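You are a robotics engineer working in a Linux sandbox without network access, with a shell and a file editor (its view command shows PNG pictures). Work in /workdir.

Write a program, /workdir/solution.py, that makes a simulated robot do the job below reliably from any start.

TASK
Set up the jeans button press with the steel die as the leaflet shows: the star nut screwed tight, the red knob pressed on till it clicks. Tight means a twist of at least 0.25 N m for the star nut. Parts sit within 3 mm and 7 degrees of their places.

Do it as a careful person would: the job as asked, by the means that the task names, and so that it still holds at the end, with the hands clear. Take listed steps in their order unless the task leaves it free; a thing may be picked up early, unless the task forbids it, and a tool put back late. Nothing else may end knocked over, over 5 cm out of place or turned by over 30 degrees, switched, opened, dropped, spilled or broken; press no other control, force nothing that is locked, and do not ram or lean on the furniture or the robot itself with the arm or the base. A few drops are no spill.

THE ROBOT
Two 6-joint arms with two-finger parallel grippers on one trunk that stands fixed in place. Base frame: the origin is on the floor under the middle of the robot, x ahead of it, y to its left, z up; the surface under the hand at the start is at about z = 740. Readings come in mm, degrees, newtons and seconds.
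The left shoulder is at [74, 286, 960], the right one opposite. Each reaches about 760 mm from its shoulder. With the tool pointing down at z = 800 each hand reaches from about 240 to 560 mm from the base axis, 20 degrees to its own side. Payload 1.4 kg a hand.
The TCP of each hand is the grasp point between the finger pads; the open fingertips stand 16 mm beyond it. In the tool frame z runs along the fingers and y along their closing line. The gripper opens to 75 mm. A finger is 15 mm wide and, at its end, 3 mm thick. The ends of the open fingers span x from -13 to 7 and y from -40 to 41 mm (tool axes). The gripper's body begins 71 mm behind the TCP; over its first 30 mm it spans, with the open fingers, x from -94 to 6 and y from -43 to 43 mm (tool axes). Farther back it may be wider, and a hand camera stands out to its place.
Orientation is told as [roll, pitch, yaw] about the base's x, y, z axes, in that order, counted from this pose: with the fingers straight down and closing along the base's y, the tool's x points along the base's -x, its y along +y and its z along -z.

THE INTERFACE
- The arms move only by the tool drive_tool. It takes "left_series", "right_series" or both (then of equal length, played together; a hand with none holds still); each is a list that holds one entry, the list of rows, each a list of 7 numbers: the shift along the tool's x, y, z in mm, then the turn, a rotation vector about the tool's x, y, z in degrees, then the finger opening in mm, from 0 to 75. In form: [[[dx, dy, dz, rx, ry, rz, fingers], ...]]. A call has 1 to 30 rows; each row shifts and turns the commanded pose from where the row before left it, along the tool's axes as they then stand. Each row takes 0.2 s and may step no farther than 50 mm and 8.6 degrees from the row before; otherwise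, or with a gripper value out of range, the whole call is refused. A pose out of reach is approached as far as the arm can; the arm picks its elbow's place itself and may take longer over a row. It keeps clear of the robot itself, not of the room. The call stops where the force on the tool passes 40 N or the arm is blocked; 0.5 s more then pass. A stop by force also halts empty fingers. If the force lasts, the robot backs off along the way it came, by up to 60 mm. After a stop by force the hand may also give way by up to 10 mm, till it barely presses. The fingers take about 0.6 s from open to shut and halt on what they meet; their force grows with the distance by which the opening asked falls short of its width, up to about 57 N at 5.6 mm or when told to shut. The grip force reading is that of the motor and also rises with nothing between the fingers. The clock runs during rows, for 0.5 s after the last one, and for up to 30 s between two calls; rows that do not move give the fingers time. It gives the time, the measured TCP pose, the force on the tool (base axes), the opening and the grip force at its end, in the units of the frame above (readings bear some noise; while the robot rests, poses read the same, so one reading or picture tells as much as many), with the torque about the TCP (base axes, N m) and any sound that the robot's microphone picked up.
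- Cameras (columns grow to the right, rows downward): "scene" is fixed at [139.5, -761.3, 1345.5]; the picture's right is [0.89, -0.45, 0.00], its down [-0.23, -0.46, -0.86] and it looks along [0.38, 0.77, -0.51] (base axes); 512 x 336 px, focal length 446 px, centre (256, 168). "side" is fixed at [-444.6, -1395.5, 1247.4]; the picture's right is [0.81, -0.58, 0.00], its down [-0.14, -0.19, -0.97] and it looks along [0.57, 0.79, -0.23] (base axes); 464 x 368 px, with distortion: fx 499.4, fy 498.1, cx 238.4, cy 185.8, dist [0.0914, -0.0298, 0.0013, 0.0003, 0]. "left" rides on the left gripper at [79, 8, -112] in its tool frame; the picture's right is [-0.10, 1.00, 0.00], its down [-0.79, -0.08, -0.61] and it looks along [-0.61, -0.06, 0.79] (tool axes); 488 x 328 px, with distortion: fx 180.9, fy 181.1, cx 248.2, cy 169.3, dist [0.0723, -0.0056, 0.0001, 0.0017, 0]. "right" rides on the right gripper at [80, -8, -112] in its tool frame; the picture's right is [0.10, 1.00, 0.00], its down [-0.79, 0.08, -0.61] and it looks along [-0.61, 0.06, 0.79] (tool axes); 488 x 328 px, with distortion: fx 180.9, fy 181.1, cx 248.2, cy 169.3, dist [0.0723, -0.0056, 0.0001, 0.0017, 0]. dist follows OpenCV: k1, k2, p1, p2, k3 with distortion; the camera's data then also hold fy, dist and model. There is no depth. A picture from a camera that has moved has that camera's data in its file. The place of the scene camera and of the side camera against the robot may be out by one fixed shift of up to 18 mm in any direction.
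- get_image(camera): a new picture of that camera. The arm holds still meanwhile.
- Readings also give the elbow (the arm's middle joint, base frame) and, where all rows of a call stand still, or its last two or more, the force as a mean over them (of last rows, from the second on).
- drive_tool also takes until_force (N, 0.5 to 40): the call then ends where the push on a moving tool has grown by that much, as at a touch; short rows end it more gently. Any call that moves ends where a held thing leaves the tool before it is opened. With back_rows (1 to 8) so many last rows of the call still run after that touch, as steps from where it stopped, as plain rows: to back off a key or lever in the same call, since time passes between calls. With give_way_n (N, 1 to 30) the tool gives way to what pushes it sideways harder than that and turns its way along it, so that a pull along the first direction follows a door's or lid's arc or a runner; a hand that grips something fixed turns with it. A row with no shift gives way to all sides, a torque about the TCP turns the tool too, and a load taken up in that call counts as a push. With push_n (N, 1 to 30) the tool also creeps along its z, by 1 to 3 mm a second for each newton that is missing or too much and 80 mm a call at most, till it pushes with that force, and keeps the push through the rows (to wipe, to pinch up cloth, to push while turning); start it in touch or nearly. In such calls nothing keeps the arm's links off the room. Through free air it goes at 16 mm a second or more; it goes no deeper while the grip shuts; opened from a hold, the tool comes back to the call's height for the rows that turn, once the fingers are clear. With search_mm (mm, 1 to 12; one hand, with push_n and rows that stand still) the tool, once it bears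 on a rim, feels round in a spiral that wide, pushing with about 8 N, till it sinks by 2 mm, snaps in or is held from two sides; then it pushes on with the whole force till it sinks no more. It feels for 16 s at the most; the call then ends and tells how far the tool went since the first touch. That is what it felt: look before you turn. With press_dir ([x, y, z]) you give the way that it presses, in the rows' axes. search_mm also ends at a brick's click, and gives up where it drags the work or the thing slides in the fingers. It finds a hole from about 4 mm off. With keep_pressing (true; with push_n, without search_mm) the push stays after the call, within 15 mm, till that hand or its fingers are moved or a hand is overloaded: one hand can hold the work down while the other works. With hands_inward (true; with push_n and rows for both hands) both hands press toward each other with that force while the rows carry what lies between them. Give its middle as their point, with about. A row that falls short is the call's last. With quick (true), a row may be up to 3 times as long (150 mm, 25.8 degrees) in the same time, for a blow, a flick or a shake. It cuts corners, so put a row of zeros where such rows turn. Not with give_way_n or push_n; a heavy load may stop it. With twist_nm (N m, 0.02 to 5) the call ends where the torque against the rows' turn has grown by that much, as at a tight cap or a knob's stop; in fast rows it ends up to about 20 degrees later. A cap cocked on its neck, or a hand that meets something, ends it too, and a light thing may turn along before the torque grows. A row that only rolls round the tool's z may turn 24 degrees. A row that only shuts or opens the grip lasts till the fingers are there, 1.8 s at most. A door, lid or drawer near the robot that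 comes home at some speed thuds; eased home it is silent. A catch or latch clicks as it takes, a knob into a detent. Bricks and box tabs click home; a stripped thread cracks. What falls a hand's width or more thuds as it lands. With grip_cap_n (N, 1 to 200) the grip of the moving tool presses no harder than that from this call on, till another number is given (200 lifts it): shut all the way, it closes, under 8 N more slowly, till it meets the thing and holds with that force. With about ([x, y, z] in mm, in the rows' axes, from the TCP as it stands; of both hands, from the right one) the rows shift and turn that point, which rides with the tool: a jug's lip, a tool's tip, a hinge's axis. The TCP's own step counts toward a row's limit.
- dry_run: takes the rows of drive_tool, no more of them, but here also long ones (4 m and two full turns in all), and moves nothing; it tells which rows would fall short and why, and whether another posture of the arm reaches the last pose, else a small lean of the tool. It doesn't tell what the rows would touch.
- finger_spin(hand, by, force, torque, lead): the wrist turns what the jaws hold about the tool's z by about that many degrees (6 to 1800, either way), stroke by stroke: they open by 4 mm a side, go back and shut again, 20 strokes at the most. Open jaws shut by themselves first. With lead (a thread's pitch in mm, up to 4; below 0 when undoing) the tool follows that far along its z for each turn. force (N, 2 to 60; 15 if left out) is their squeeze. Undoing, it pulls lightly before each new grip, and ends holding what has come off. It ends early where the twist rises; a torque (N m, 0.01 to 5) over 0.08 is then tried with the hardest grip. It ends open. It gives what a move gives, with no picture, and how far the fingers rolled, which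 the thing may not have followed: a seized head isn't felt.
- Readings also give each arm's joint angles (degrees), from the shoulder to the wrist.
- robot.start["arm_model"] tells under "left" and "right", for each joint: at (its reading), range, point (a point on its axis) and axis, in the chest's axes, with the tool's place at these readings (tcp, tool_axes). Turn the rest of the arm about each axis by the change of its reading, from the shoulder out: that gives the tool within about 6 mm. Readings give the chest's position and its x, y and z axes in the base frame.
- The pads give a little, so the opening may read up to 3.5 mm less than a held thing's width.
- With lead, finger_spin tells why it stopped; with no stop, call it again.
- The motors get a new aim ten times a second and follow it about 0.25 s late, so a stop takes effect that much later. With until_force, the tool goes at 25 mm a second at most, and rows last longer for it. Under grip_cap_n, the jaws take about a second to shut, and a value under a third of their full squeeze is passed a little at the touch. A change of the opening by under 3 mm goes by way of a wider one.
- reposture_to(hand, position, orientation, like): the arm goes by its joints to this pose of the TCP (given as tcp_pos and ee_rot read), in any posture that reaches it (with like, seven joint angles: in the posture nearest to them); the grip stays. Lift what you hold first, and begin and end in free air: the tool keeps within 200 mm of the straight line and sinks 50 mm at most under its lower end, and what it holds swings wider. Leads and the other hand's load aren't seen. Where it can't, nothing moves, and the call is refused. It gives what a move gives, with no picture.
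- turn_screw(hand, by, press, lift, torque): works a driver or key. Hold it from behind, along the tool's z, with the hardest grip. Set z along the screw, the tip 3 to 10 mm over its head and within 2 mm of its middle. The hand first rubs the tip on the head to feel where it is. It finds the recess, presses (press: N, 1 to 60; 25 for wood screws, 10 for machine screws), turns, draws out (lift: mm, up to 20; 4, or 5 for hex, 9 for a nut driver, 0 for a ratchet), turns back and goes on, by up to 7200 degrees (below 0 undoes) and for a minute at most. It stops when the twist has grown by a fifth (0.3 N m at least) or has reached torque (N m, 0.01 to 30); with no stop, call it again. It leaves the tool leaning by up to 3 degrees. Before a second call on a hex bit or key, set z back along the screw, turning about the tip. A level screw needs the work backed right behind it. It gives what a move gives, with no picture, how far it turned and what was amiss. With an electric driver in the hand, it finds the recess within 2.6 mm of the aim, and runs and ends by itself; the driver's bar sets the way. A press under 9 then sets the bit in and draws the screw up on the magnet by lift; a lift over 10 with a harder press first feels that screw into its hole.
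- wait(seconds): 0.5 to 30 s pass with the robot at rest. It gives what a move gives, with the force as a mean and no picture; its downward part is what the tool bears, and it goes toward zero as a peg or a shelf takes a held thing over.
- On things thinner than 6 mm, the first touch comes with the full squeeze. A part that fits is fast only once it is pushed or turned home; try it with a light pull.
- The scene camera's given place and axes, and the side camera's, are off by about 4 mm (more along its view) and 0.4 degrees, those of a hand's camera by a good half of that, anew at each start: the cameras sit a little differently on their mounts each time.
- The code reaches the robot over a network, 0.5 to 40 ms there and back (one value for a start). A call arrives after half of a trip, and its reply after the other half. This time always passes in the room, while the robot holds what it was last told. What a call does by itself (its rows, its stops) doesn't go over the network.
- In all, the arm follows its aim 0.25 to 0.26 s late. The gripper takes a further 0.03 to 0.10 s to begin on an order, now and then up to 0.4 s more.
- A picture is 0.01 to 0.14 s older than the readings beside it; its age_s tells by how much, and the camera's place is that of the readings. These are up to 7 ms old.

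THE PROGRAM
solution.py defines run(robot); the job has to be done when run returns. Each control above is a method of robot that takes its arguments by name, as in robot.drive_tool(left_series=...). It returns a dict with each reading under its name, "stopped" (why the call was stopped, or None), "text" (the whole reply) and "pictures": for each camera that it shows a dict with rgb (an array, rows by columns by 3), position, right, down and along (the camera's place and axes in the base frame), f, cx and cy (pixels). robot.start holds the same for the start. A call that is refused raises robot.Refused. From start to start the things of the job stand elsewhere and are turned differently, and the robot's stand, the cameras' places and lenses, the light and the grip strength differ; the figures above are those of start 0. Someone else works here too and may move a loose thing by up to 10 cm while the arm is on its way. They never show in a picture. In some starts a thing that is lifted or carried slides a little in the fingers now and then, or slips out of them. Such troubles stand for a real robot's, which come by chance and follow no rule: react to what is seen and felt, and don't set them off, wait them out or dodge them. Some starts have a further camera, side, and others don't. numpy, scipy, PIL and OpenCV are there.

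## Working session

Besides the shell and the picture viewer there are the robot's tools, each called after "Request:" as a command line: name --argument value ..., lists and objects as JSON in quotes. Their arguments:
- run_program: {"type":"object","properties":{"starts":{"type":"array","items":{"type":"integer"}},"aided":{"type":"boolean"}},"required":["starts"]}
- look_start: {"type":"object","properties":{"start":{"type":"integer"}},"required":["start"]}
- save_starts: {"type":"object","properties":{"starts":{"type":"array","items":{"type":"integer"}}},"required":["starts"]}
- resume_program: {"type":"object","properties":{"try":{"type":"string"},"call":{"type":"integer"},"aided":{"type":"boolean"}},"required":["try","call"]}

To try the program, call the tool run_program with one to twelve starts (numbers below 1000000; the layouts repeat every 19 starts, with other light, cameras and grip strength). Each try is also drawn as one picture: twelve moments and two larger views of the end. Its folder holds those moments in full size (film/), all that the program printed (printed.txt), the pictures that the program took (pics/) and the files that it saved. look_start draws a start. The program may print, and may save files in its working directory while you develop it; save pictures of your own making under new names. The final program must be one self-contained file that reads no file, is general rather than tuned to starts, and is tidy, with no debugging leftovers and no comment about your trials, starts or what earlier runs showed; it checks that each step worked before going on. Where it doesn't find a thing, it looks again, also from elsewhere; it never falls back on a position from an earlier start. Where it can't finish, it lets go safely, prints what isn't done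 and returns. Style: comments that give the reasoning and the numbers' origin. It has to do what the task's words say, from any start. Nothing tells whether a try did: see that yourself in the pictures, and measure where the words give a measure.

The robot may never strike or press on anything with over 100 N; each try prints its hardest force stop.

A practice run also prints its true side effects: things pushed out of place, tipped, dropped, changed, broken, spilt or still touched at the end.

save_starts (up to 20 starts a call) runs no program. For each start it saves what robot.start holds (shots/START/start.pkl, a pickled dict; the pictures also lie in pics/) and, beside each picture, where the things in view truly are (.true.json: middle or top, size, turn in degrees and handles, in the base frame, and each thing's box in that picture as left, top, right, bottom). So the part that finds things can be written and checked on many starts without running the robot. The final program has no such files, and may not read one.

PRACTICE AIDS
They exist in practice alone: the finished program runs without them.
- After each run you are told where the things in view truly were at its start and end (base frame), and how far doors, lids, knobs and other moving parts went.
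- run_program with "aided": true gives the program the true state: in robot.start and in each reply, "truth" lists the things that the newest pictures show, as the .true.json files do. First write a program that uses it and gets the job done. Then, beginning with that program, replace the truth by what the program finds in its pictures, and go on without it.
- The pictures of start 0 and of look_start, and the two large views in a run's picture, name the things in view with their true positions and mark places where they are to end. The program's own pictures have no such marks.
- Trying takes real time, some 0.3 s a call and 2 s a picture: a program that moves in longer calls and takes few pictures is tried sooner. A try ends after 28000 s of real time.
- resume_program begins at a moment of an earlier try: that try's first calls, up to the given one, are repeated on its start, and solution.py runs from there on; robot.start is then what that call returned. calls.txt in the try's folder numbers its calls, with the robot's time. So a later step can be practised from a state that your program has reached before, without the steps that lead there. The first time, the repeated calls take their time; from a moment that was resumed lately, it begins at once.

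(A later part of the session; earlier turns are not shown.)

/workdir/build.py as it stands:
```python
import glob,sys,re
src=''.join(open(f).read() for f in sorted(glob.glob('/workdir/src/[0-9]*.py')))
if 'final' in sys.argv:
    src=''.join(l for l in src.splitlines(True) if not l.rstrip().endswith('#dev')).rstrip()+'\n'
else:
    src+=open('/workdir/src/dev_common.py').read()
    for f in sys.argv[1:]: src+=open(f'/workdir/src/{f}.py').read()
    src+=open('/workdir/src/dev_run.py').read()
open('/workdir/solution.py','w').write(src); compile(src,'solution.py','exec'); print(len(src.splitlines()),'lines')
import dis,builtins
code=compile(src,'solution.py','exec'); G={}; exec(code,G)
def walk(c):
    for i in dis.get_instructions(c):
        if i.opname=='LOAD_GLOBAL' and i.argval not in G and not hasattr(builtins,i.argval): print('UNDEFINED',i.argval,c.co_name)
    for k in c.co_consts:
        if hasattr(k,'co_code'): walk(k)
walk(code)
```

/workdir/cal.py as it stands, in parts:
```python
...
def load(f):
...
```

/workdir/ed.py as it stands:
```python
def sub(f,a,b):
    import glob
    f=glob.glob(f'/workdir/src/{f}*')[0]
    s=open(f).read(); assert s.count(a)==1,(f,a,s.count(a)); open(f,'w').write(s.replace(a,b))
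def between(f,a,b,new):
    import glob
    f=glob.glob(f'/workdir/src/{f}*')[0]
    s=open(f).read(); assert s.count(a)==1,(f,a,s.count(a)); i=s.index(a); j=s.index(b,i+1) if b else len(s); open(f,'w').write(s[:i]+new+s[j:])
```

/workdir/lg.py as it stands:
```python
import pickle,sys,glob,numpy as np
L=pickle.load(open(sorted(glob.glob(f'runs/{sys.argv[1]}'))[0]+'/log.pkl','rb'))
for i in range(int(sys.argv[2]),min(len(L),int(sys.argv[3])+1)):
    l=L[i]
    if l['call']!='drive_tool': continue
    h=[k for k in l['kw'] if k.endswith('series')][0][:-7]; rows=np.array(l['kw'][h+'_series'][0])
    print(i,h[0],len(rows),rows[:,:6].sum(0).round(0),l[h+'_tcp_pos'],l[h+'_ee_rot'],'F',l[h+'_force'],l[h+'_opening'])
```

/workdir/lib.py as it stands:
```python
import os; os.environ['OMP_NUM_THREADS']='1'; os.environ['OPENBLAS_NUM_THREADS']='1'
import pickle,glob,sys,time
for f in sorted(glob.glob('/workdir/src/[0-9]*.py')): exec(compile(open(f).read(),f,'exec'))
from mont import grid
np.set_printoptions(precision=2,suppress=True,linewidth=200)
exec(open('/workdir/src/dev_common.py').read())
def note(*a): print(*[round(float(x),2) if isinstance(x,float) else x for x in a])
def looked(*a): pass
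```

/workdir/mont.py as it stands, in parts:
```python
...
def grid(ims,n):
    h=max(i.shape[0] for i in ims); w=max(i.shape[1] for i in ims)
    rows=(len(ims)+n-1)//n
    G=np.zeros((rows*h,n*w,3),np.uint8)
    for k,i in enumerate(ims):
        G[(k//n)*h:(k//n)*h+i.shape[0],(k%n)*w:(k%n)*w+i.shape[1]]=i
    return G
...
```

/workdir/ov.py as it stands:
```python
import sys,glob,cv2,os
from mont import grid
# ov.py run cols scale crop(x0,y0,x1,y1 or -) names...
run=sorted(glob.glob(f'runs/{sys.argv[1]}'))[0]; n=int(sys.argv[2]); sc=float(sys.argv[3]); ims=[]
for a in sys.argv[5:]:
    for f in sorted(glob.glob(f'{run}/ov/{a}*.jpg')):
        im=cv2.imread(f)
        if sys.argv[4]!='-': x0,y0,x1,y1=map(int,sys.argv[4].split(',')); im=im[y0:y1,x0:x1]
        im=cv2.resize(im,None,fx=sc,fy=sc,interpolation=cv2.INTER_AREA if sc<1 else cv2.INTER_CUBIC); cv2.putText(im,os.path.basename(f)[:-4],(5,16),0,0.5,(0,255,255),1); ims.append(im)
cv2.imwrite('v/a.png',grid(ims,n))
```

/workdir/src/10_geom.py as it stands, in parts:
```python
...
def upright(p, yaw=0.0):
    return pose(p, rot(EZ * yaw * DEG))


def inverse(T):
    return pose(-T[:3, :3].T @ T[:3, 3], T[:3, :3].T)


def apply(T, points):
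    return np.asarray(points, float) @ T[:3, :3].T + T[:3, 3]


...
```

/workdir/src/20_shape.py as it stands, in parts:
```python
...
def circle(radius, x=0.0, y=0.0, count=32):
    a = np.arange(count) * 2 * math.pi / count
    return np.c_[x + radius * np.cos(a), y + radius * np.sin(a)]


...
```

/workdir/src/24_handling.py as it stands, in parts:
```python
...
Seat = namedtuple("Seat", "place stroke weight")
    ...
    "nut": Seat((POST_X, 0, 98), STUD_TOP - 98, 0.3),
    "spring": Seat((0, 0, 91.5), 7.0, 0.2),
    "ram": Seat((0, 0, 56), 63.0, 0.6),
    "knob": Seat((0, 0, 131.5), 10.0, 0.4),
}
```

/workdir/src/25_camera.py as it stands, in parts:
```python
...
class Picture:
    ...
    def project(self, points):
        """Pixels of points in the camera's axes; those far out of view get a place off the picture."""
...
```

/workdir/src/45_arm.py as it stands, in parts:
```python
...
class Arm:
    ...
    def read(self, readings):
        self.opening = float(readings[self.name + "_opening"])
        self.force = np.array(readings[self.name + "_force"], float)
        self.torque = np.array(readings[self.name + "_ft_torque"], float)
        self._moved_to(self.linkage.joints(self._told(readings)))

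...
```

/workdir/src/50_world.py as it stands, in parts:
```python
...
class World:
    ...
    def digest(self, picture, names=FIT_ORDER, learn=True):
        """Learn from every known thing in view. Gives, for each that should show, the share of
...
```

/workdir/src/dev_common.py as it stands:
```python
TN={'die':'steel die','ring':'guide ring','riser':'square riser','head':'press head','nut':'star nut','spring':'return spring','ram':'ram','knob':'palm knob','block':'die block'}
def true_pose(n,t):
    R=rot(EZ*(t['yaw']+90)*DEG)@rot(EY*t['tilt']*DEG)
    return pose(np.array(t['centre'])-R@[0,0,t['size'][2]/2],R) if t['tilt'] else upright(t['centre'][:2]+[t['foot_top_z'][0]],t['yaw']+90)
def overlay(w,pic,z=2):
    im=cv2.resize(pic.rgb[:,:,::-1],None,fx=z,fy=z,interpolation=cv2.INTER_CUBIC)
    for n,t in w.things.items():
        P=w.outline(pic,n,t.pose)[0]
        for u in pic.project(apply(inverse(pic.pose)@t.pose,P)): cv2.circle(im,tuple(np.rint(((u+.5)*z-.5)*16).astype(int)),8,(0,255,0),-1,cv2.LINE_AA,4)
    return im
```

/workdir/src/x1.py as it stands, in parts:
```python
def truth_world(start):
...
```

Request:
run_program --starts '[8,1]' --aided true

```text
start 8: the program ran to its end; ended at 635 s after 536 calls; force stops 0; side effects: none; picture: runs/010_start8/film.png
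truly, at the start (base frame, mm): steel die middle [469.0, -226.0, 753.0], turned 140.0 degrees; guide ring middle [477.0, 110.0, 749.0], turned -89.0 degrees; square riser middle [448.0, 186.0, 765.0], turned -39.0 degrees; press head middle [367.0, -43.0, 754.0], turned -178.0 degrees; return spring middle [299.0, -38.0, 754.0], turned -78.0 degrees; ram middle [422.0, -239.0, 783.0], turned 102.0 degrees; star nut middle [345.0, -191.0, 750.0], turned 56.0 degrees; palm knob middle [476.0, -92.0, 756.0], turned 170.0 degrees; eyelet die middle [480.0, -165.0, 771.0], turned -90.0 degrees; die block middle [480.0, -165.0, 755.0], turned -90.0 degrees; yellow t-shirt middle [406.0, -387.0, 761.0], its own corners (two of the hem, then the upper outer ends) [[339.0, -349.0, 742.0], [456.0, -472.0, 742.0], [464.0, -439.0, 780.0], [356.0, -282.0, 741.0]], the middle of its top edge [503.0, -406.0, 744.0], 24% lying open
truly, at the end (base frame, mm): steel die middle [465.0, -20.0, 761.0], turned -90.0 degrees; guide ring middle [466.0, -21.0, 769.0], turned -91.0 degrees; square riser middle [541.0, -20.0, 785.0], turned -90.0 degrees; press head middle [503.0, -20.0, 824.0], turned -90.0 degrees; return spring middle [465.0, -20.0, 847.0], turned -86.0 degrees; ram middle [465.0, -20.0, 840.0], turned 124.0 degrees; star nut middle [541.0, -20.0, 848.0], turned 46.0 degrees; palm knob middle [465.0, -20.0, 890.0], turned 122.0 degrees; eyelet die middle [480.0, -165.0, 771.0], turned -90.0 degrees; die block middle [480.0, -165.0, 755.0], turned -90.0 degrees; leaflet middle [706.0, -37.0, 873.0], turned -89.0 degrees; yellow t-shirt middle [406.0, -387.0, 761.0], its own corners (two of the hem, then the upper outer ends) [[339.0, -349.0, 742.0], [456.0, -472.0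, 742.0], [464.0, -439.0, 780.0], [356.0, -282.0, 741.0]], the middle of its top edge [503.0, -406.0, 744.0], 24% lying open

start 1: the program ran to its end; ended at 560 s after 457 calls; force stops 0; side effects: press spring is still touched; picture: runs/010_start1/film.png
truly, at the start (base frame, mm): steel die middle [499.0, 414.0, 753.0], turned -114.0 degrees; guide ring middle [575.0, 388.0, 749.0], turned 46.0 degrees; square riser middle [395.0, 539.0, 765.0], turned 162.0 degrees; press head middle [251.0, 413.0, 754.0], turned 93.0 degrees; return spring middle [439.0, 75.0, 754.0], turned 11.0 degrees; ram middle [414.0, 159.0, 783.0], turned 150.0 degrees; star nut middle [316.0, 253.0, 750.0], turned 137.0 degrees; palm knob middle [411.0, 459.0, 756.0], turned 42.0 degrees; eyelet die middle [527.0, 223.0, 771.0], turned -45.0 degrees; die block middle [527.0, 223.0, 755.0], turned -45.0 degrees; yellow t-shirt middle [631.0, 14.0, 761.0], its own corners (two of the hem, then the upper outer ends) [[558.0, -7.0, 742.0], [726.0, -11.0, 742.0], [709.0, 18.0, 780.0], [521.0, 52.0, 741.0]], the middle of its top edge [713.0, 69.0, 744.0], 24% lying open; leaflet middle [633.0, 572.0, 873.0], turned -36.0 degrees
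truly, at the end (base frame, mm): steel die middle [413.0, 315.0, 761.0], turned 180.0 degrees; guide ring middle [413.0, 315.0, 769.0], turned 90.0 degrees; square riser middle [468.0, 369.0, 785.0], turned 135.0 degrees; press head middle [441.0, 342.0, 824.0], turned -45.0 degrees; return spring middle [414.0, 314.0, 858.0], turned 46.0 degrees; ram middle [414.0, 159.0, 783.0], turned 150.0 degrees; star nut middle [467.0, 368.0, 848.0], turned 113.0 degrees; palm knob middle [411.0, 459.0, 756.0], turned 42.0 degrees; eyelet die middle [527.0, 223.0, 771.0], turned -45.0 degrees; die block middle [527.0, 223.0, 755.0], turned -45.0 degrees; yellow t-shirt middle [631.0, 14.0, 761.0], its own corners (two of the hem, then the upper outer ends) [[558.0, -7.0, 742.0], [726.0, -11.0, 742.0], [709.0, 18.0, 780.0], [521.0, 52.0, 741.0]], the middle of its top edge [713.0, 69.0, 744.0], 24% lying open; leaflet middle [633.0, 572.0, 873.0], turned -36.0 degrees
```

```bash
cd /workdir; for s in 8 1; do echo "--- $s"; f=runs/010_start$s/notes.txt; grep "EXC\|search\|REFIND\|strokes\|pull\|tight\|heard\|Error" $f | cut -c1-150; grep -c "turn False" $f;  awk '/===== nut/,/===== spring/' $f | grep "\] turn\|\] more\|\] nut" | cut -c1-130 | tail -14; done
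```

```text
--- 8
[235] strokes 89.96 45 120.0
[237] pull 2.43 [-1.1  0.  -4.4]
[392] tight -1876.57
[485] EXC Lost('the knob is no longer in its place')
[490] REFIND knob {'name': 'palm knob', 'centre': [476.0, -92.0, 756.0], 'size': [39.0, 39.0, 33.0], 'yaw': 170.0, 'tilt': 0, 'foot_top_z': [740.0, 77
[525]   TEXT heard: snap
2
[379] turn False -76.45 [0.  0.7 1.6] [-0.05  0.   -0.13] 38.4 ([541.0, -20.0, 848.0], 75.0, 0, [838.0, 859.0], 0)
[380] more -76.75 [-1.5 -1.6  0.7] [ 0.38 -0.05  0.34] 38.4
[381] more -78.71 [-1.8 -2.8  0.1] [-0.01 -0.04  0.39] 38.4
[382] more -81.36 [-0.9 -3.2  0. ] [ 0.16 -0.09  0.53] 38.4
[383] more -84.33 [-2.5 -4.3 -0.2] [ 0.4  -0.22  0.64] 38.4
[384] more -86.85 [-0.1 -2.2  0. ] [0.24 0.16 0.71] 38.4
[385] more -89.3 [-1.1 -3.7 -0.5] [ 0.46 -0.26  0.86] 38.4
[386] more -91.95 [-2.3 -5.8 -0.6] [ 0.37 -0.06  0.89] 38.4
[387] more -94.59 [-1.6 -3.7  0.7] [0.25 0.21 0.94] 38.4
[388] more -97.4 [-1.6 -4.9  0.8] [0.37 0.11 0.98] 38.4
[389] more -100.26 [-0.8 -3.7  0.7] [ 0.44 -0.17  1.13] 38.2
[390] more -102.15 [ 1.4 -5.3 -1.2] [0.19 0.27 1.16] 38.2
[391] more -105.23 [ 0.9 -3.9 -0.9] [-0.01  0.44  1.06] 38.5
[392] more -107.48 [ 0.  -5.2 -0.4] [0.14 0.38 1.29] 38.2
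--- 1
[215] strokes 89.86 0 150.0
[217] pull 1.64 [ 0.6  0.1 -5.4]
[341] tight -1901.02
[457] EXC Stuck('the spring does not go in')
8
[314] more -150.38 [-1.1 -0.5  1.4] [ 0.14 -0.3   0.07] 43.2
[318] nut -1592.18 0.37 [ 0.2  -0.5  -0.26] ([467.0, 368.0, 849.0], 29.0, 0, [839.0, 860.0], 0)
[323] turn False -19.64 [3.8 1.4 1. ] [ 0.04 -0.83  0.08] 37.7 ([467.0, 368.0, 849.0], 9.0, 0, [839.0, 860.0], 0)
[324] more -21.43 [ 0.9 -0.6 -0.4] [0.09 0.29 0.07] 37.7
[325] more -24.22 [-3.  -0.7 -0.8] [-0.03 -0.44  0.04] 37.7
[327] turn True -149.97 [ 0.5 -0.3  2.7] [ 0.09 -0.15  0.03] 37.6 ([467.0, 368.0, 849.0], -121.0, 0, [838.0, 859.0], 0)
[331] nut -1742.16 0 [ 0.08  0.36 -0.37] ([467.0, 368.0, 849.0], -121.0, 0, [838.0, 859.0], 0)
[335] turn True -147.3 [ 2.4 -0.2  2.7] [-0.09  0.09  0.3 ] 39.1 ([467.0, 368.0, 848.0], 114.0, 0, [838.0, 859.0], 0)
[336] more -148.71 [ 0.8 -1.5 -0.2] [ 0.04 -0.07  0.51] 38.8
[337] more -151.31 [ 0.8 -2.   0.9] [ 0.22 -0.34  0.51] 38.2
[338] more -153.6 [ 2.  -1.8 -0.3] [ 0.05 -0.08  0.68] 38.2
[339] more -155.89 [ 4.8 -2.5 -0.8] [ 0.17 -0.24  0.89] 37.4
[340] more -157.71 [ 0.3 -3.2 -0.1] [ 0.14 -0.57  0.98] 37.4
[341] more -158.86 [ 2.6 -3.6 -1.1] [-0.01 -0.08  1.33] 37.6
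```

```bash
cd /workdir; python3 - <<'E'
from ed import *
sub('24_','Seat((0, 0, 91.5), 7.0','Seat((0, 0, 93), 5.0')
sub('24_','Seat((0, 0, 56), 63.0','Seat((0, 0, 57.5), 63.5')
sub('24_','Seat((0, 0, 131.5)','Seat((0, 0, 133.5)')
E
cat > t6.py <<'E'
exec(open('lib.py').read()); exec(open('src/x1.py').read())
ims=[]
for run,idx in (('010_start8',(3,5,9,18)),('010_start1',(3,7))):
    L=pickle.load(open(f'runs/{run}/log.pkl','rb'))[:60]; w=truth_world(L[0]); lf=[t for l in L for t in l.get('truth',[]) if t['name']=='leaflet'][0]; print(lf)
    T=upright(lf['centre'][:2]+[740],lf['yaw']+90)
    for i,l in enumerate(L[:20]):
        if 'left_tcp_pos' in l:
            for a in w.arms.values(): a.read(l)
        if l['call']=='get_image':
            c=l['kw']['camera']; p=Picture(c,l['pictures'][c]); w.digest(p)
            if i in idx:
                im=p.rgb[:,:,::-1].copy()
                for u in p.project(apply(inverse(p.pose)@T,[[x,y,z] for x,z in ((-96.5,0),(96.5,265)) for y in np.linspace(-210,210,9)])): cv2.circle(im,tuple(u.round().astype(int)),2,(0,0,255),-1)
                ims.append(im)
cv2.imwrite('v/a.png',grid(ims,3))
E
python3 t6.py
```

```text
{'name': 'leaflet', 'centre': [706.0, -37.0, 873.0], 'size': [420.0, 193.0, 265.0], 'yaw': -89.0, 'tilt': 0, 'foot_top_z': [740.0, 1005.0]}
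{'name': 'leaflet', 'centre': [633.0, 572.0, 873.0], 'size': [420.0, 193.0, 265.0], 'yaw': -36.0, 'tilt': 0, 'foot_top_z': [740.0, 1005.0]}
```

View /workdir/v/a.png

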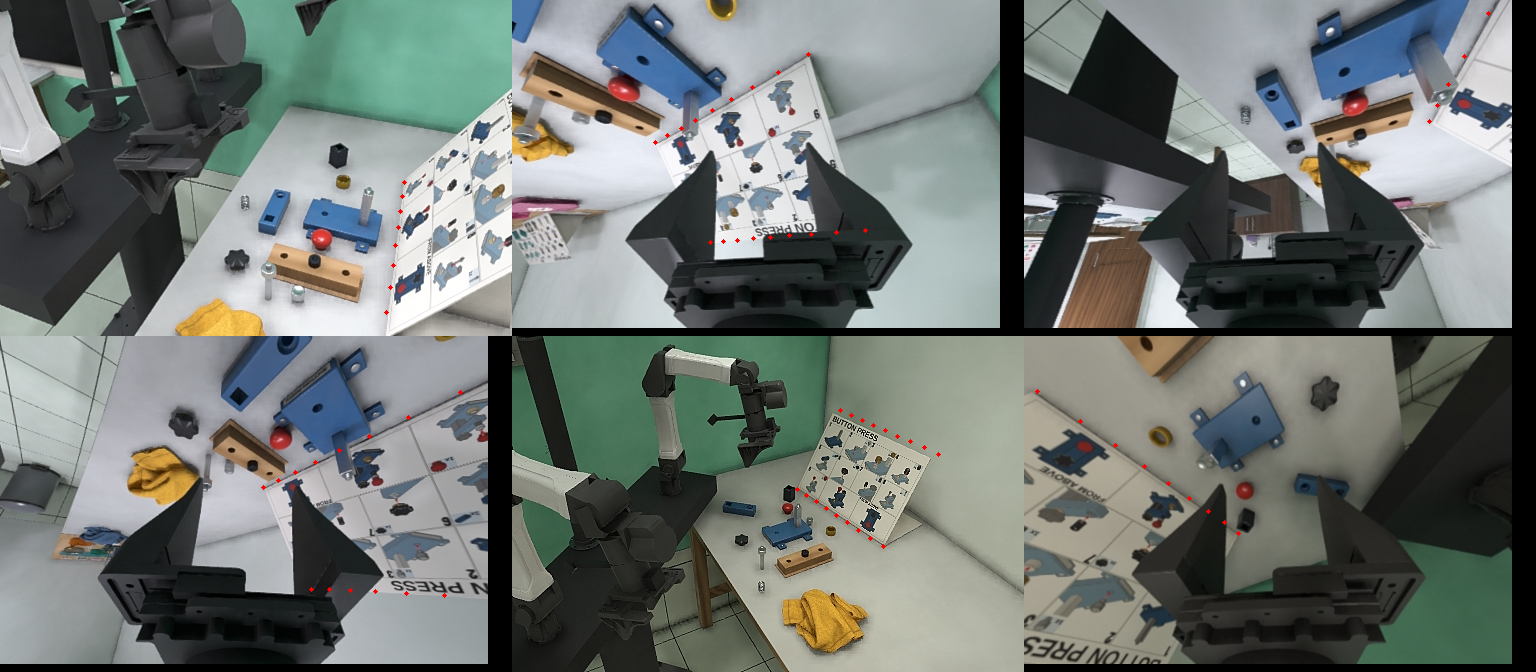

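```bash
cd /workdir; ls; ls src runs; wc -l src/*.py; cat src/build.py
```

```text
build.py
c2.txt
cal.py
cal1.pkl
cal2.pkl
cal2.py
cal3.pkl
cal3.py
cal4.py
cal5.pkl
cal5.py
cal6.py
camfit.py
ed.py
lg.py
lib.py
mont.py
ov.py
pics
pv.py
runs
shots
solution.py
src
start0
t1.py
t2.py
t3.py
t4.py
t5.py
t6.py
tr.py
v
runs:
002_start0
003_start0
003_start12
003_start13
003_start14
003_start17
003_start5
004_start13
005_start0
006_start14
006_start8
007_start1
007_start14
007_start17
007_start8
008_start1
008_start14
008_start8
009_start1
009_start8
010_start1
010_start8

src:
00_head.py
05_errors.py
10_geom.py
20_shape.py
22_parts.py
24_handling.py
25_camera.py
30_kin.py
40_state.py
45_arm.py
50_world.py
60_plan.py
70_motion.py
80_ops.py
90_run.py
dev_common.py
dev_run.py
e1.py
e2.py
e3.py
e4.py
kin0.py
x1.py
   16 src/00_head.py
    8 src/05_errors.py
  129 src/10_geom.py
  141 src/20_shape.py
   33 src/22_parts.py
   62 src/24_handling.py
  116 src/25_camera.py
   75 src/30_kin.py
   68 src/40_state.py
  178 src/45_arm.py
  220 src/50_world.py
  209 src/60_plan.py
  114 src/70_motion.py
  275 src/80_ops.py
    2 src/90_run.py
   10 src/dev_common.py
   33 src/dev_run.py
   22 src/e1.py
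   31 src/e2.py
   15 src/e3.py
   30 src/e4.py
   57 src/kin0.py
   40 src/x1.py
 1884 totalcat: src/build.py: No such file or directory
```

```bash
cd /workdir; cat build.py; cat src/00_head.py src/05_errors.py src/10_geom.py src/20_shape.py src/22_parts.py
```

```text
import glob,sys,re
src=''.join(open(f).read() for f in sorted(glob.glob('/workdir/src/[0-9]*.py')))
if 'final' in sys.argv:
    src=''.join(l for l in src.splitlines(True) if not l.rstrip().endswith('#dev')).rstrip()+'\n'
else:
    src+=open('/workdir/src/dev_common.py').read()
    for f in sys.argv[1:]: src+=open(f'/workdir/src/{f}.py').read()
    src+=open('/workdir/src/dev_run.py').read()
open('/workdir/solution.py','w').write(src); compile(src,'solution.py','exec'); print(len(src.splitlines()),'lines')
import dis,builtins
code=compile(src,'solution.py','exec'); G={}; exec(code,G)
def walk(c):
    for i in dis.get_instructions(c):
        if i.opname=='LOAD_GLOBAL' and i.argval not in G and not hasattr(builtins,i.argval): print('UNDEFINED',i.argval,c.co_name)
    for k in c.co_consts:
        if hasattr(k,'co_code'): walk(k)
walk(code)
"""Sets up the jeans button press."""
import math
from collections import namedtuple

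import cv2
import numpy as np
from numpy.lib.stride_tricks import sliding_window_view
from scipy.spatial import ConvexHull, cKDTree
from scipy.spatial.distance import cdist
from scipy.spatial.transform import Rotation

PIXEL_ORIGIN = -0.28
FRAME = 64

GAMMA = 1.7

class Stuck(Exception):
    """A step cannot be done the way it was planned."""


class Lost(Stuck):
    """A part is not where it was thought to be, on the table or in the fingers."""


# ----------------------------------------------------------------------------------------------
# Geometry. Poses are 4x4 matrices in mm. A twist is (shift in mm, rotation vector in radians).
# ----------------------------------------------------------------------------------------------
DEG = math.pi / 180
EX, EY, EZ = np.eye(3)
FINGERS_DOWN = np.diag([-1.0, 1.0, -1.0])


def norm(v):
    return float(np.linalg.norm(v))


def unit(v):
    v = np.asarray(v, float)
    return v / np.maximum(np.linalg.norm(v, axis=-1, keepdims=True), 1e-12)


def dots(a, b):
    return (a * b).sum(-1)


def cross(a, b):
    """np.cross for 3-vectors, without its overhead."""
    return a[..., [1, 2, 0]] * b[..., [2, 0, 1]] - a[..., [2, 0, 1]] * b[..., [1, 2, 0]]


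def wrap(degrees, period=360.0):
    return (degrees + period / 2) % period - period / 2


def rot(vector):
    return cv2.Rodrigues(np.array(vector, float))[0]


def rotvec(R):
    return Rotation.from_matrix(R).as_rotvec()


def skew(v):
    return np.array([[0, -v[2], v[1]], [v[2], 0, -v[0]], [-v[1], v[0], 0]])


def pose(p=(0, 0, 0), R=None):
    T = np.eye(4)
    T[:3, 3] = p
    if R is not None:
        T[:3, :3] = R
    return T


def poses(p, R):
    """Many poses at once, from (..., 3) places and (..., 3, 3) axes."""
    T = np.zeros(np.broadcast_shapes(np.shape(p)[:-1], np.shape(R)[:-2]) + (4, 4))
    T[..., :3, :3], T[..., :3, 3], T[..., 3, 3] = R, p, 1
    return T


def upright(p, yaw=0.0):
    return pose(p, rot(EZ * yaw * DEG))


def inverse(T):
    return pose(-T[:3, :3].T @ T[:3, 3], T[:3, :3].T)


def apply(T, points):
    return np.asarray(points, float) @ T[:3, :3].T + T[:3, 3]


def shifted(T, by):
    return poses(T[..., :3, 3] + by, T[..., :3, :3])


def twisted(T, twist):
    """T shifted and turned about its own origin; the twist is given in the outer axes."""
    return pose(T[:3, 3] + twist[:3], rot(twist[3:]) @ T[:3, :3])


def twist_between(A, B):
    return np.r_[B[:3, 3] - A[:3, 3], rotvec(B[:3, :3] @ A[:3, :3].T)]


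def carried(lever):
    """Turns a twist about one point into the same motion about a point `lever` away."""
    M = np.eye(6)
    M[:3, 3:] = -skew(lever)
    return M


def both(R):
    """Turns a twist's axes by R."""
    M = np.zeros((6, 6))
    M[:3, :3] = M[3:, 3:] = R
    return M


def spread(shift, turn):
    """Covariance of a twist from its standard deviations in mm and degrees."""
    return np.diag(np.r_[np.broadcast_to(shift, 3), np.broadcast_to(turn, 3) * DEG] ** 2.0)


def yaw_of(T):
    return math.atan2(T[1, 0], T[0, 0]) / DEG


def tilt_of(T):
    return math.acos(min(1.0, max(-1.0, T[2, 2]))) / DEG


def heading(v):
    return math.atan2(v[1], v[0]) / DEG


def towards(yaw):
    return np.array([math.cos(yaw * DEG), math.sin(yaw * DEG), 0.0])


def facing(T):
    """The yaw and lean of a tool, as tool_axes takes them."""
    ahead = unit(cross(T[:3, 1], EZ))
    return heading(ahead), math.atan2(T[:3, 2] @ ahead, -T[2, 2]) / DEG


def tool_axes(yaw, lean):
    """Tool axes with a level closing line. The hand faces `yaw`, with its camera at its back;
    a positive `lean` swings the fingers forward and lowers the camera."""
    return rot(EZ * yaw * DEG) @ rot(-EY * lean * DEG) @ FINGERS_DOWN


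# ----------------------------------------------------------------------------------------------
# Shapes: what outline a thing shows to a camera, and what room it takes up.
# ----------------------------------------------------------------------------------------------
BLUE, RED, BRASS, WOOD, DARK, STEEL = range(6)
# For each paint, two sums of (R, G, B) that rise outward across its outline. The first is about zero
# on the paint in any light and more on the pale table. The second is the paint's own colour with
# its sign turned, for dark backgrounds. Steel mirrors its surroundings: any change counts.
PAINT_WEIGHTS = np.array([[[1.25, 0, -0.25], [0.4, 0, -0.7]], [[-0.1, 0.55, 0.55], [-0.5, 0.25, 0.25]],
                          [[-0.1, 0, 1.1], [-0.6, 0, 0.6]], [[-0.4, 0, 1.4], [-0.4, 0, 0.4]],
                          [[0.3, 0.4, 0.3], [0, 0, 1]], [[0.35, 0.4, 0.25], [-0.35, -0.4, -0.25]]], np.float32)


def rectangle(length, width, x=0.0, y=0.0):
    return np.array([[-1, -1], [1, -1], [1, 1], [-1, 1]]) * [length / 2, width / 2] + [x, y]


def circle(radius, x=0.0, y=0.0, count=32):
    a = np.arange(count) * 2 * math.pi / count
    return np.c_[x + radius * np.cos(a), y + radius * np.sin(a)]


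class Shape:
    """A list of pairs of neighbouring surface points with their normals: the outline runs
    between the two wherever one faces the camera and the other faces away. Rims of holes show
    whenever their face does. Upright boxes and cylinders stand for the bulk."""

    def __init__(self, paint):
        self.paint = paint
        self.pairs = np.zeros((0, 14))      # point a, point b, normal a, normal b, rounding, paint
        self.rims = np.zeros((0, 7))        # point, tangent, paint
        self.boxes = []                     # low corner, high corner
        self.cylinders = []                 # x, least and greatest radius, foot, top

    def _add(self, a, b, na, nb, rounding, paint):
        columns = np.hstack(np.broadcast_arrays(a, b, na, nb))
        tail = [rounding, self.paint if paint is None else paint]
        self.pairs = np.r_[self.pairs, np.c_[columns, np.tile(tail, (len(columns), 1))]]

    @staticmethod
    def _along(a, b):
        count = max(1, round(norm(b - a) / (2.0 if norm(b - a) < 60 else 3.0)))
        return a + (b - a) * ((np.arange(count) + 0.5) / count)[:, None]

    def box(self, length, width, foot, top, x=0.0, y=0.0, rounding=1.0, paint=None):
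        core = rectangle(length - 2 * rounding, width - 2 * rounding, x, y)
        sides = [-EY, EX, EY, -EX]
        for i in range(4):
            a, b = core[i], core[(i + 1) % 4]
            for z, face in ((foot + rounding, -EZ), (top - rounding, EZ)):
                edge = self._along(np.r_[a, z], np.r_[b, z])
                self._add(edge, edge, sides[i], face, rounding, paint)
            edge = self._along(np.r_[a, foot + rounding], np.r_[a, top - rounding])
            self._add(edge, edge, sides[i - 1], sides[i], rounding, paint)
        self.boxes.append((np.array([x - length / 2, y - width / 2, foot]),
                           np.array([x + length / 2, y + width / 2, top])))
        return self

    def lathe(self, profile, x=0.0, paint=None, lobes=None, count=36):
        """A turned body from (radius, height) points, foot first. `lobes` scales the radius
        with the angle."""
        profile = np.array(profile, float)
        a = np.arange(count) * 2 * math.pi / count
        ring = np.c_[np.cos(a), np.sin(a), 0 * a] * (lobes(a)[:, None] if lobes else 1.0)
        tangent = unit(np.roll(ring, -1, 0) - np.roll(ring, 1, 0))
        rings = [ring * r + [x, 0, z] for r, z in profile]
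        bands = [unit(cross(tangent, high - low)) for low, high in zip(rings, rings[1:])]
        for points, below, above in zip(rings, [-EZ] + bands, bands + [EZ]):
            convex = dots(cross(below + 0 * ring, above + 0 * ring), tangent).mean() < 0
            if convex:
                self._add(points, points, below, above, 0.0, paint)
        for i, normal in enumerate(bands):
            (r0, z0), (r1, z1) = profile[i], profile[i + 1]
            if z1 > z0:
                steps = max(1, round(math.hypot(r1 - r0, z1 - z0) / 2.0))
                for share in (np.arange(steps) + 0.5) / steps:
                    points = rings[i] + share * (rings[i + 1] - rings[i])
                    self._add(points, np.roll(points, -1, 0), normal, np.roll(normal, -1, 0), 0.0, paint)
                self.cylinders.append((x, min(r0, r1) * np.linalg.norm(ring, axis=1).min(), max(r0, r1), z0, z1))
        return self

    def rim(self, polygon, z, paint=DARK):
        """The mouth of a hole in a face that looks up; the polygon runs anticlockwise."""
        for a, b in zip(polygon, np.roll(polygon, -1, 0)):
            points = self._along(np.r_[a, z], np.r_[b, z])
            rest = np.tile(np.r_[unit(b - a), 0, paint], (len(points), 1))
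            self.rims = np.r_[self.rims, np.c_[points, rest]]
        return self

    def done(self):
        points = self.pairs[:, :3] + self.pairs[:, 12:13] * (self.pairs[:, 6:9] + self.pairs[:, 9:12])
        self.low, self.high = points.min(0), points.max(0)
        self.middle = (self.low + self.high) / 2
        self.reach = np.linalg.norm(points - self.middle, axis=1).max()
        self.height = self.high[2]
        self.points = points
        return self

    def outline(self, eye):
        """Points, outward normals and paints of the outline seen from `eye` (own axes)."""
        p = self.pairs
        fa, fb = dots(p[:, 6:9], eye - p[:, 0:3]), dots(p[:, 9:12], eye - p[:, 3:6])
        turns = fa * fb < 0
        p, share = p[turns], (fa[turns] / (fa[turns] - fb[turns]))[:, None]
        normals = unit(p[:, 6:9] + share * (p[:, 9:12] - p[:, 6:9]))
        points = p[:, 0:3] + share * (p[:, 3:6] - p[:, 0:3]) + normals * p[:, 12:13]
        # A rim seen at under 15 degrees is too flat an ellipse to tell its two sides apart.
        r = self.rims[unit(eye - self.rims[:, :3])[:, 2] > 0.26]
        points = np.r_[points, r[:, :3]]
        normals = np.r_[normals, unit(cross(r[:, 3:6], eye - r[:, :3]))]
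        paints = np.r_[p[:, 13], r[:, 6]].astype(int)
        lifted = points + np.r_[normals[:len(p)] * 0.8, np.tile(EZ * 0.3, (len(r), 1))]
        seen = ~self.hides(lifted, eye)
        return points[seen], normals[seen], paints[seen]

    def hides(self, points, eye, margin=0.0):
        """Which of the sight lines from `points` to `eye` pass through the bulk?"""
        hidden = np.zeros(len(points), bool)
        d = eye - points
        d[np.abs(d) < 1e-9] = 1e-9
        for low, high in self.boxes:
            t0, t1 = (low - margin - points) / d, (high + margin - points) / d
            hidden |= np.maximum(np.minimum(t0, t1).max(1), 0) < np.minimum(np.maximum(t0, t1).min(1), 1)
        level = dots(d[:, :2], d[:, :2])
        for x, radius, _, foot, top in self.cylinders:
            off = points[:, :2] - [x, 0]
            nearest = -dots(off, d[:, :2]) / level
            half = np.sqrt(np.maximum(nearest ** 2 - (dots(off, off) - (radius + margin) ** 2) / level, 0))
            t0, t1 = (foot - margin - points[:, 2]) / d[:, 2], (top + margin - points[:, 2]) / d[:, 2]
            hidden |= (np.maximum(np.maximum(nearest - half, np.minimum(t0, t1)), 0)
                       < np.minimum(np.minimum(nearest + half, np.maximum(t0, t1)), 1))
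        return hidden

    def distance(self, points):
        """From points (own axes) to the bulk; negative inside."""
        beyond = [np.maximum(low - points, points - high) for low, high in self.boxes]
        for x, _, radius, foot, top in self.cylinders:
            z = points[:, 2]
            beyond.append(np.c_[np.hypot(points[:, 0] - x, points[:, 1]) - radius, np.maximum(foot - z, z - top)])
        return np.min([np.linalg.norm(b.clip(0), axis=1) + np.minimum(b.max(1), 0) for b in beyond], 0)


# Sizes in mm, measured by fitting these outlines to hand-camera pictures. Each part's origin is
# the middle of its underside. The base's lies under the die hole, with x toward the post; the
# head's x runs from its round hole to its square one.
TABLE_Z = 740.0
PLATE_TOP, POST_X, POST_TOP, STUD_TOP = 20.0, 76.0, 97.0, 105.0


def base_shape():
    shape = Shape(BLUE).box(145, 80, 0, PLATE_TOP, 37.4, rounding=2.2).rim(circle(7.3, count=20), PLATE_TOP)
    for x in (-10, 85):
        for y in (-49, 49):
            shape.box(24, 26, 0, 8, x, y)
    shape.box(17.8, 17.8, PLATE_TOP - 3, POST_TOP, POST_X, paint=STEEL)
    return shape.lathe([(4.8, POST_TOP - 2), (4.8, STUD_TOP)], POST_X, STEEL, count=16)


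SHAPES = {name: shape.done() for name, shape in {
    "base": base_shape(),
    "block": Shape(WOOD).box(160.2, 48.3, 0, 30.2).box(170, 64, 0, 3.8, rounding=0.3),
    "die": Shape(STEEL).lathe([(6, 0), (6, 12), (11, 12), (11, 24.6), (1, 26)], count=32).rim(circle(10.5), 25, STEEL),
    "ring": Shape(BRASS).lathe([(16, 0), (16, 17.7)], count=48),
    "riser": Shape(DARK).box(31.9, 31.9, 0, 51, rounding=2.3).rim(rectangle(20.2, 20.2), 51),
    "head": (Shape(BLUE).box(111.7, 35.8, 0, 28, rounding=2.9)
             .rim(rectangle(18.5, 18.5, POST_X / 2), 28).rim(circle(10.8, -POST_X / 2), 28)),
    "nut": (Shape(DARK).lathe([(11, 0), (11, 10)], paint=BRASS, count=24)
            .lathe([(22.8, 10), (22.8, 19.7)], lobes=lambda a: 0.887 + 0.113 * np.cos(6 * a), count=72)),
    "spring": Shape(STEEL).lathe([(8.7, 0.3), (8.7, 27.5)], count=28),
    "ram": Shape(STEEL).lathe([(6, 0), (6, 62), (12, 62), (12, 75.5), (5, 75.5), (5, 85.5)], count=28),
    "knob": Shape(RED).lathe([(10.8, 0), (10.8, 6.5), (17.2, 12), (19.1, 17), (19.5, 22), (18.7, 26),
                              (15, 30), (6, 32.3), (1, 33)], count=48),
}.items()}
```

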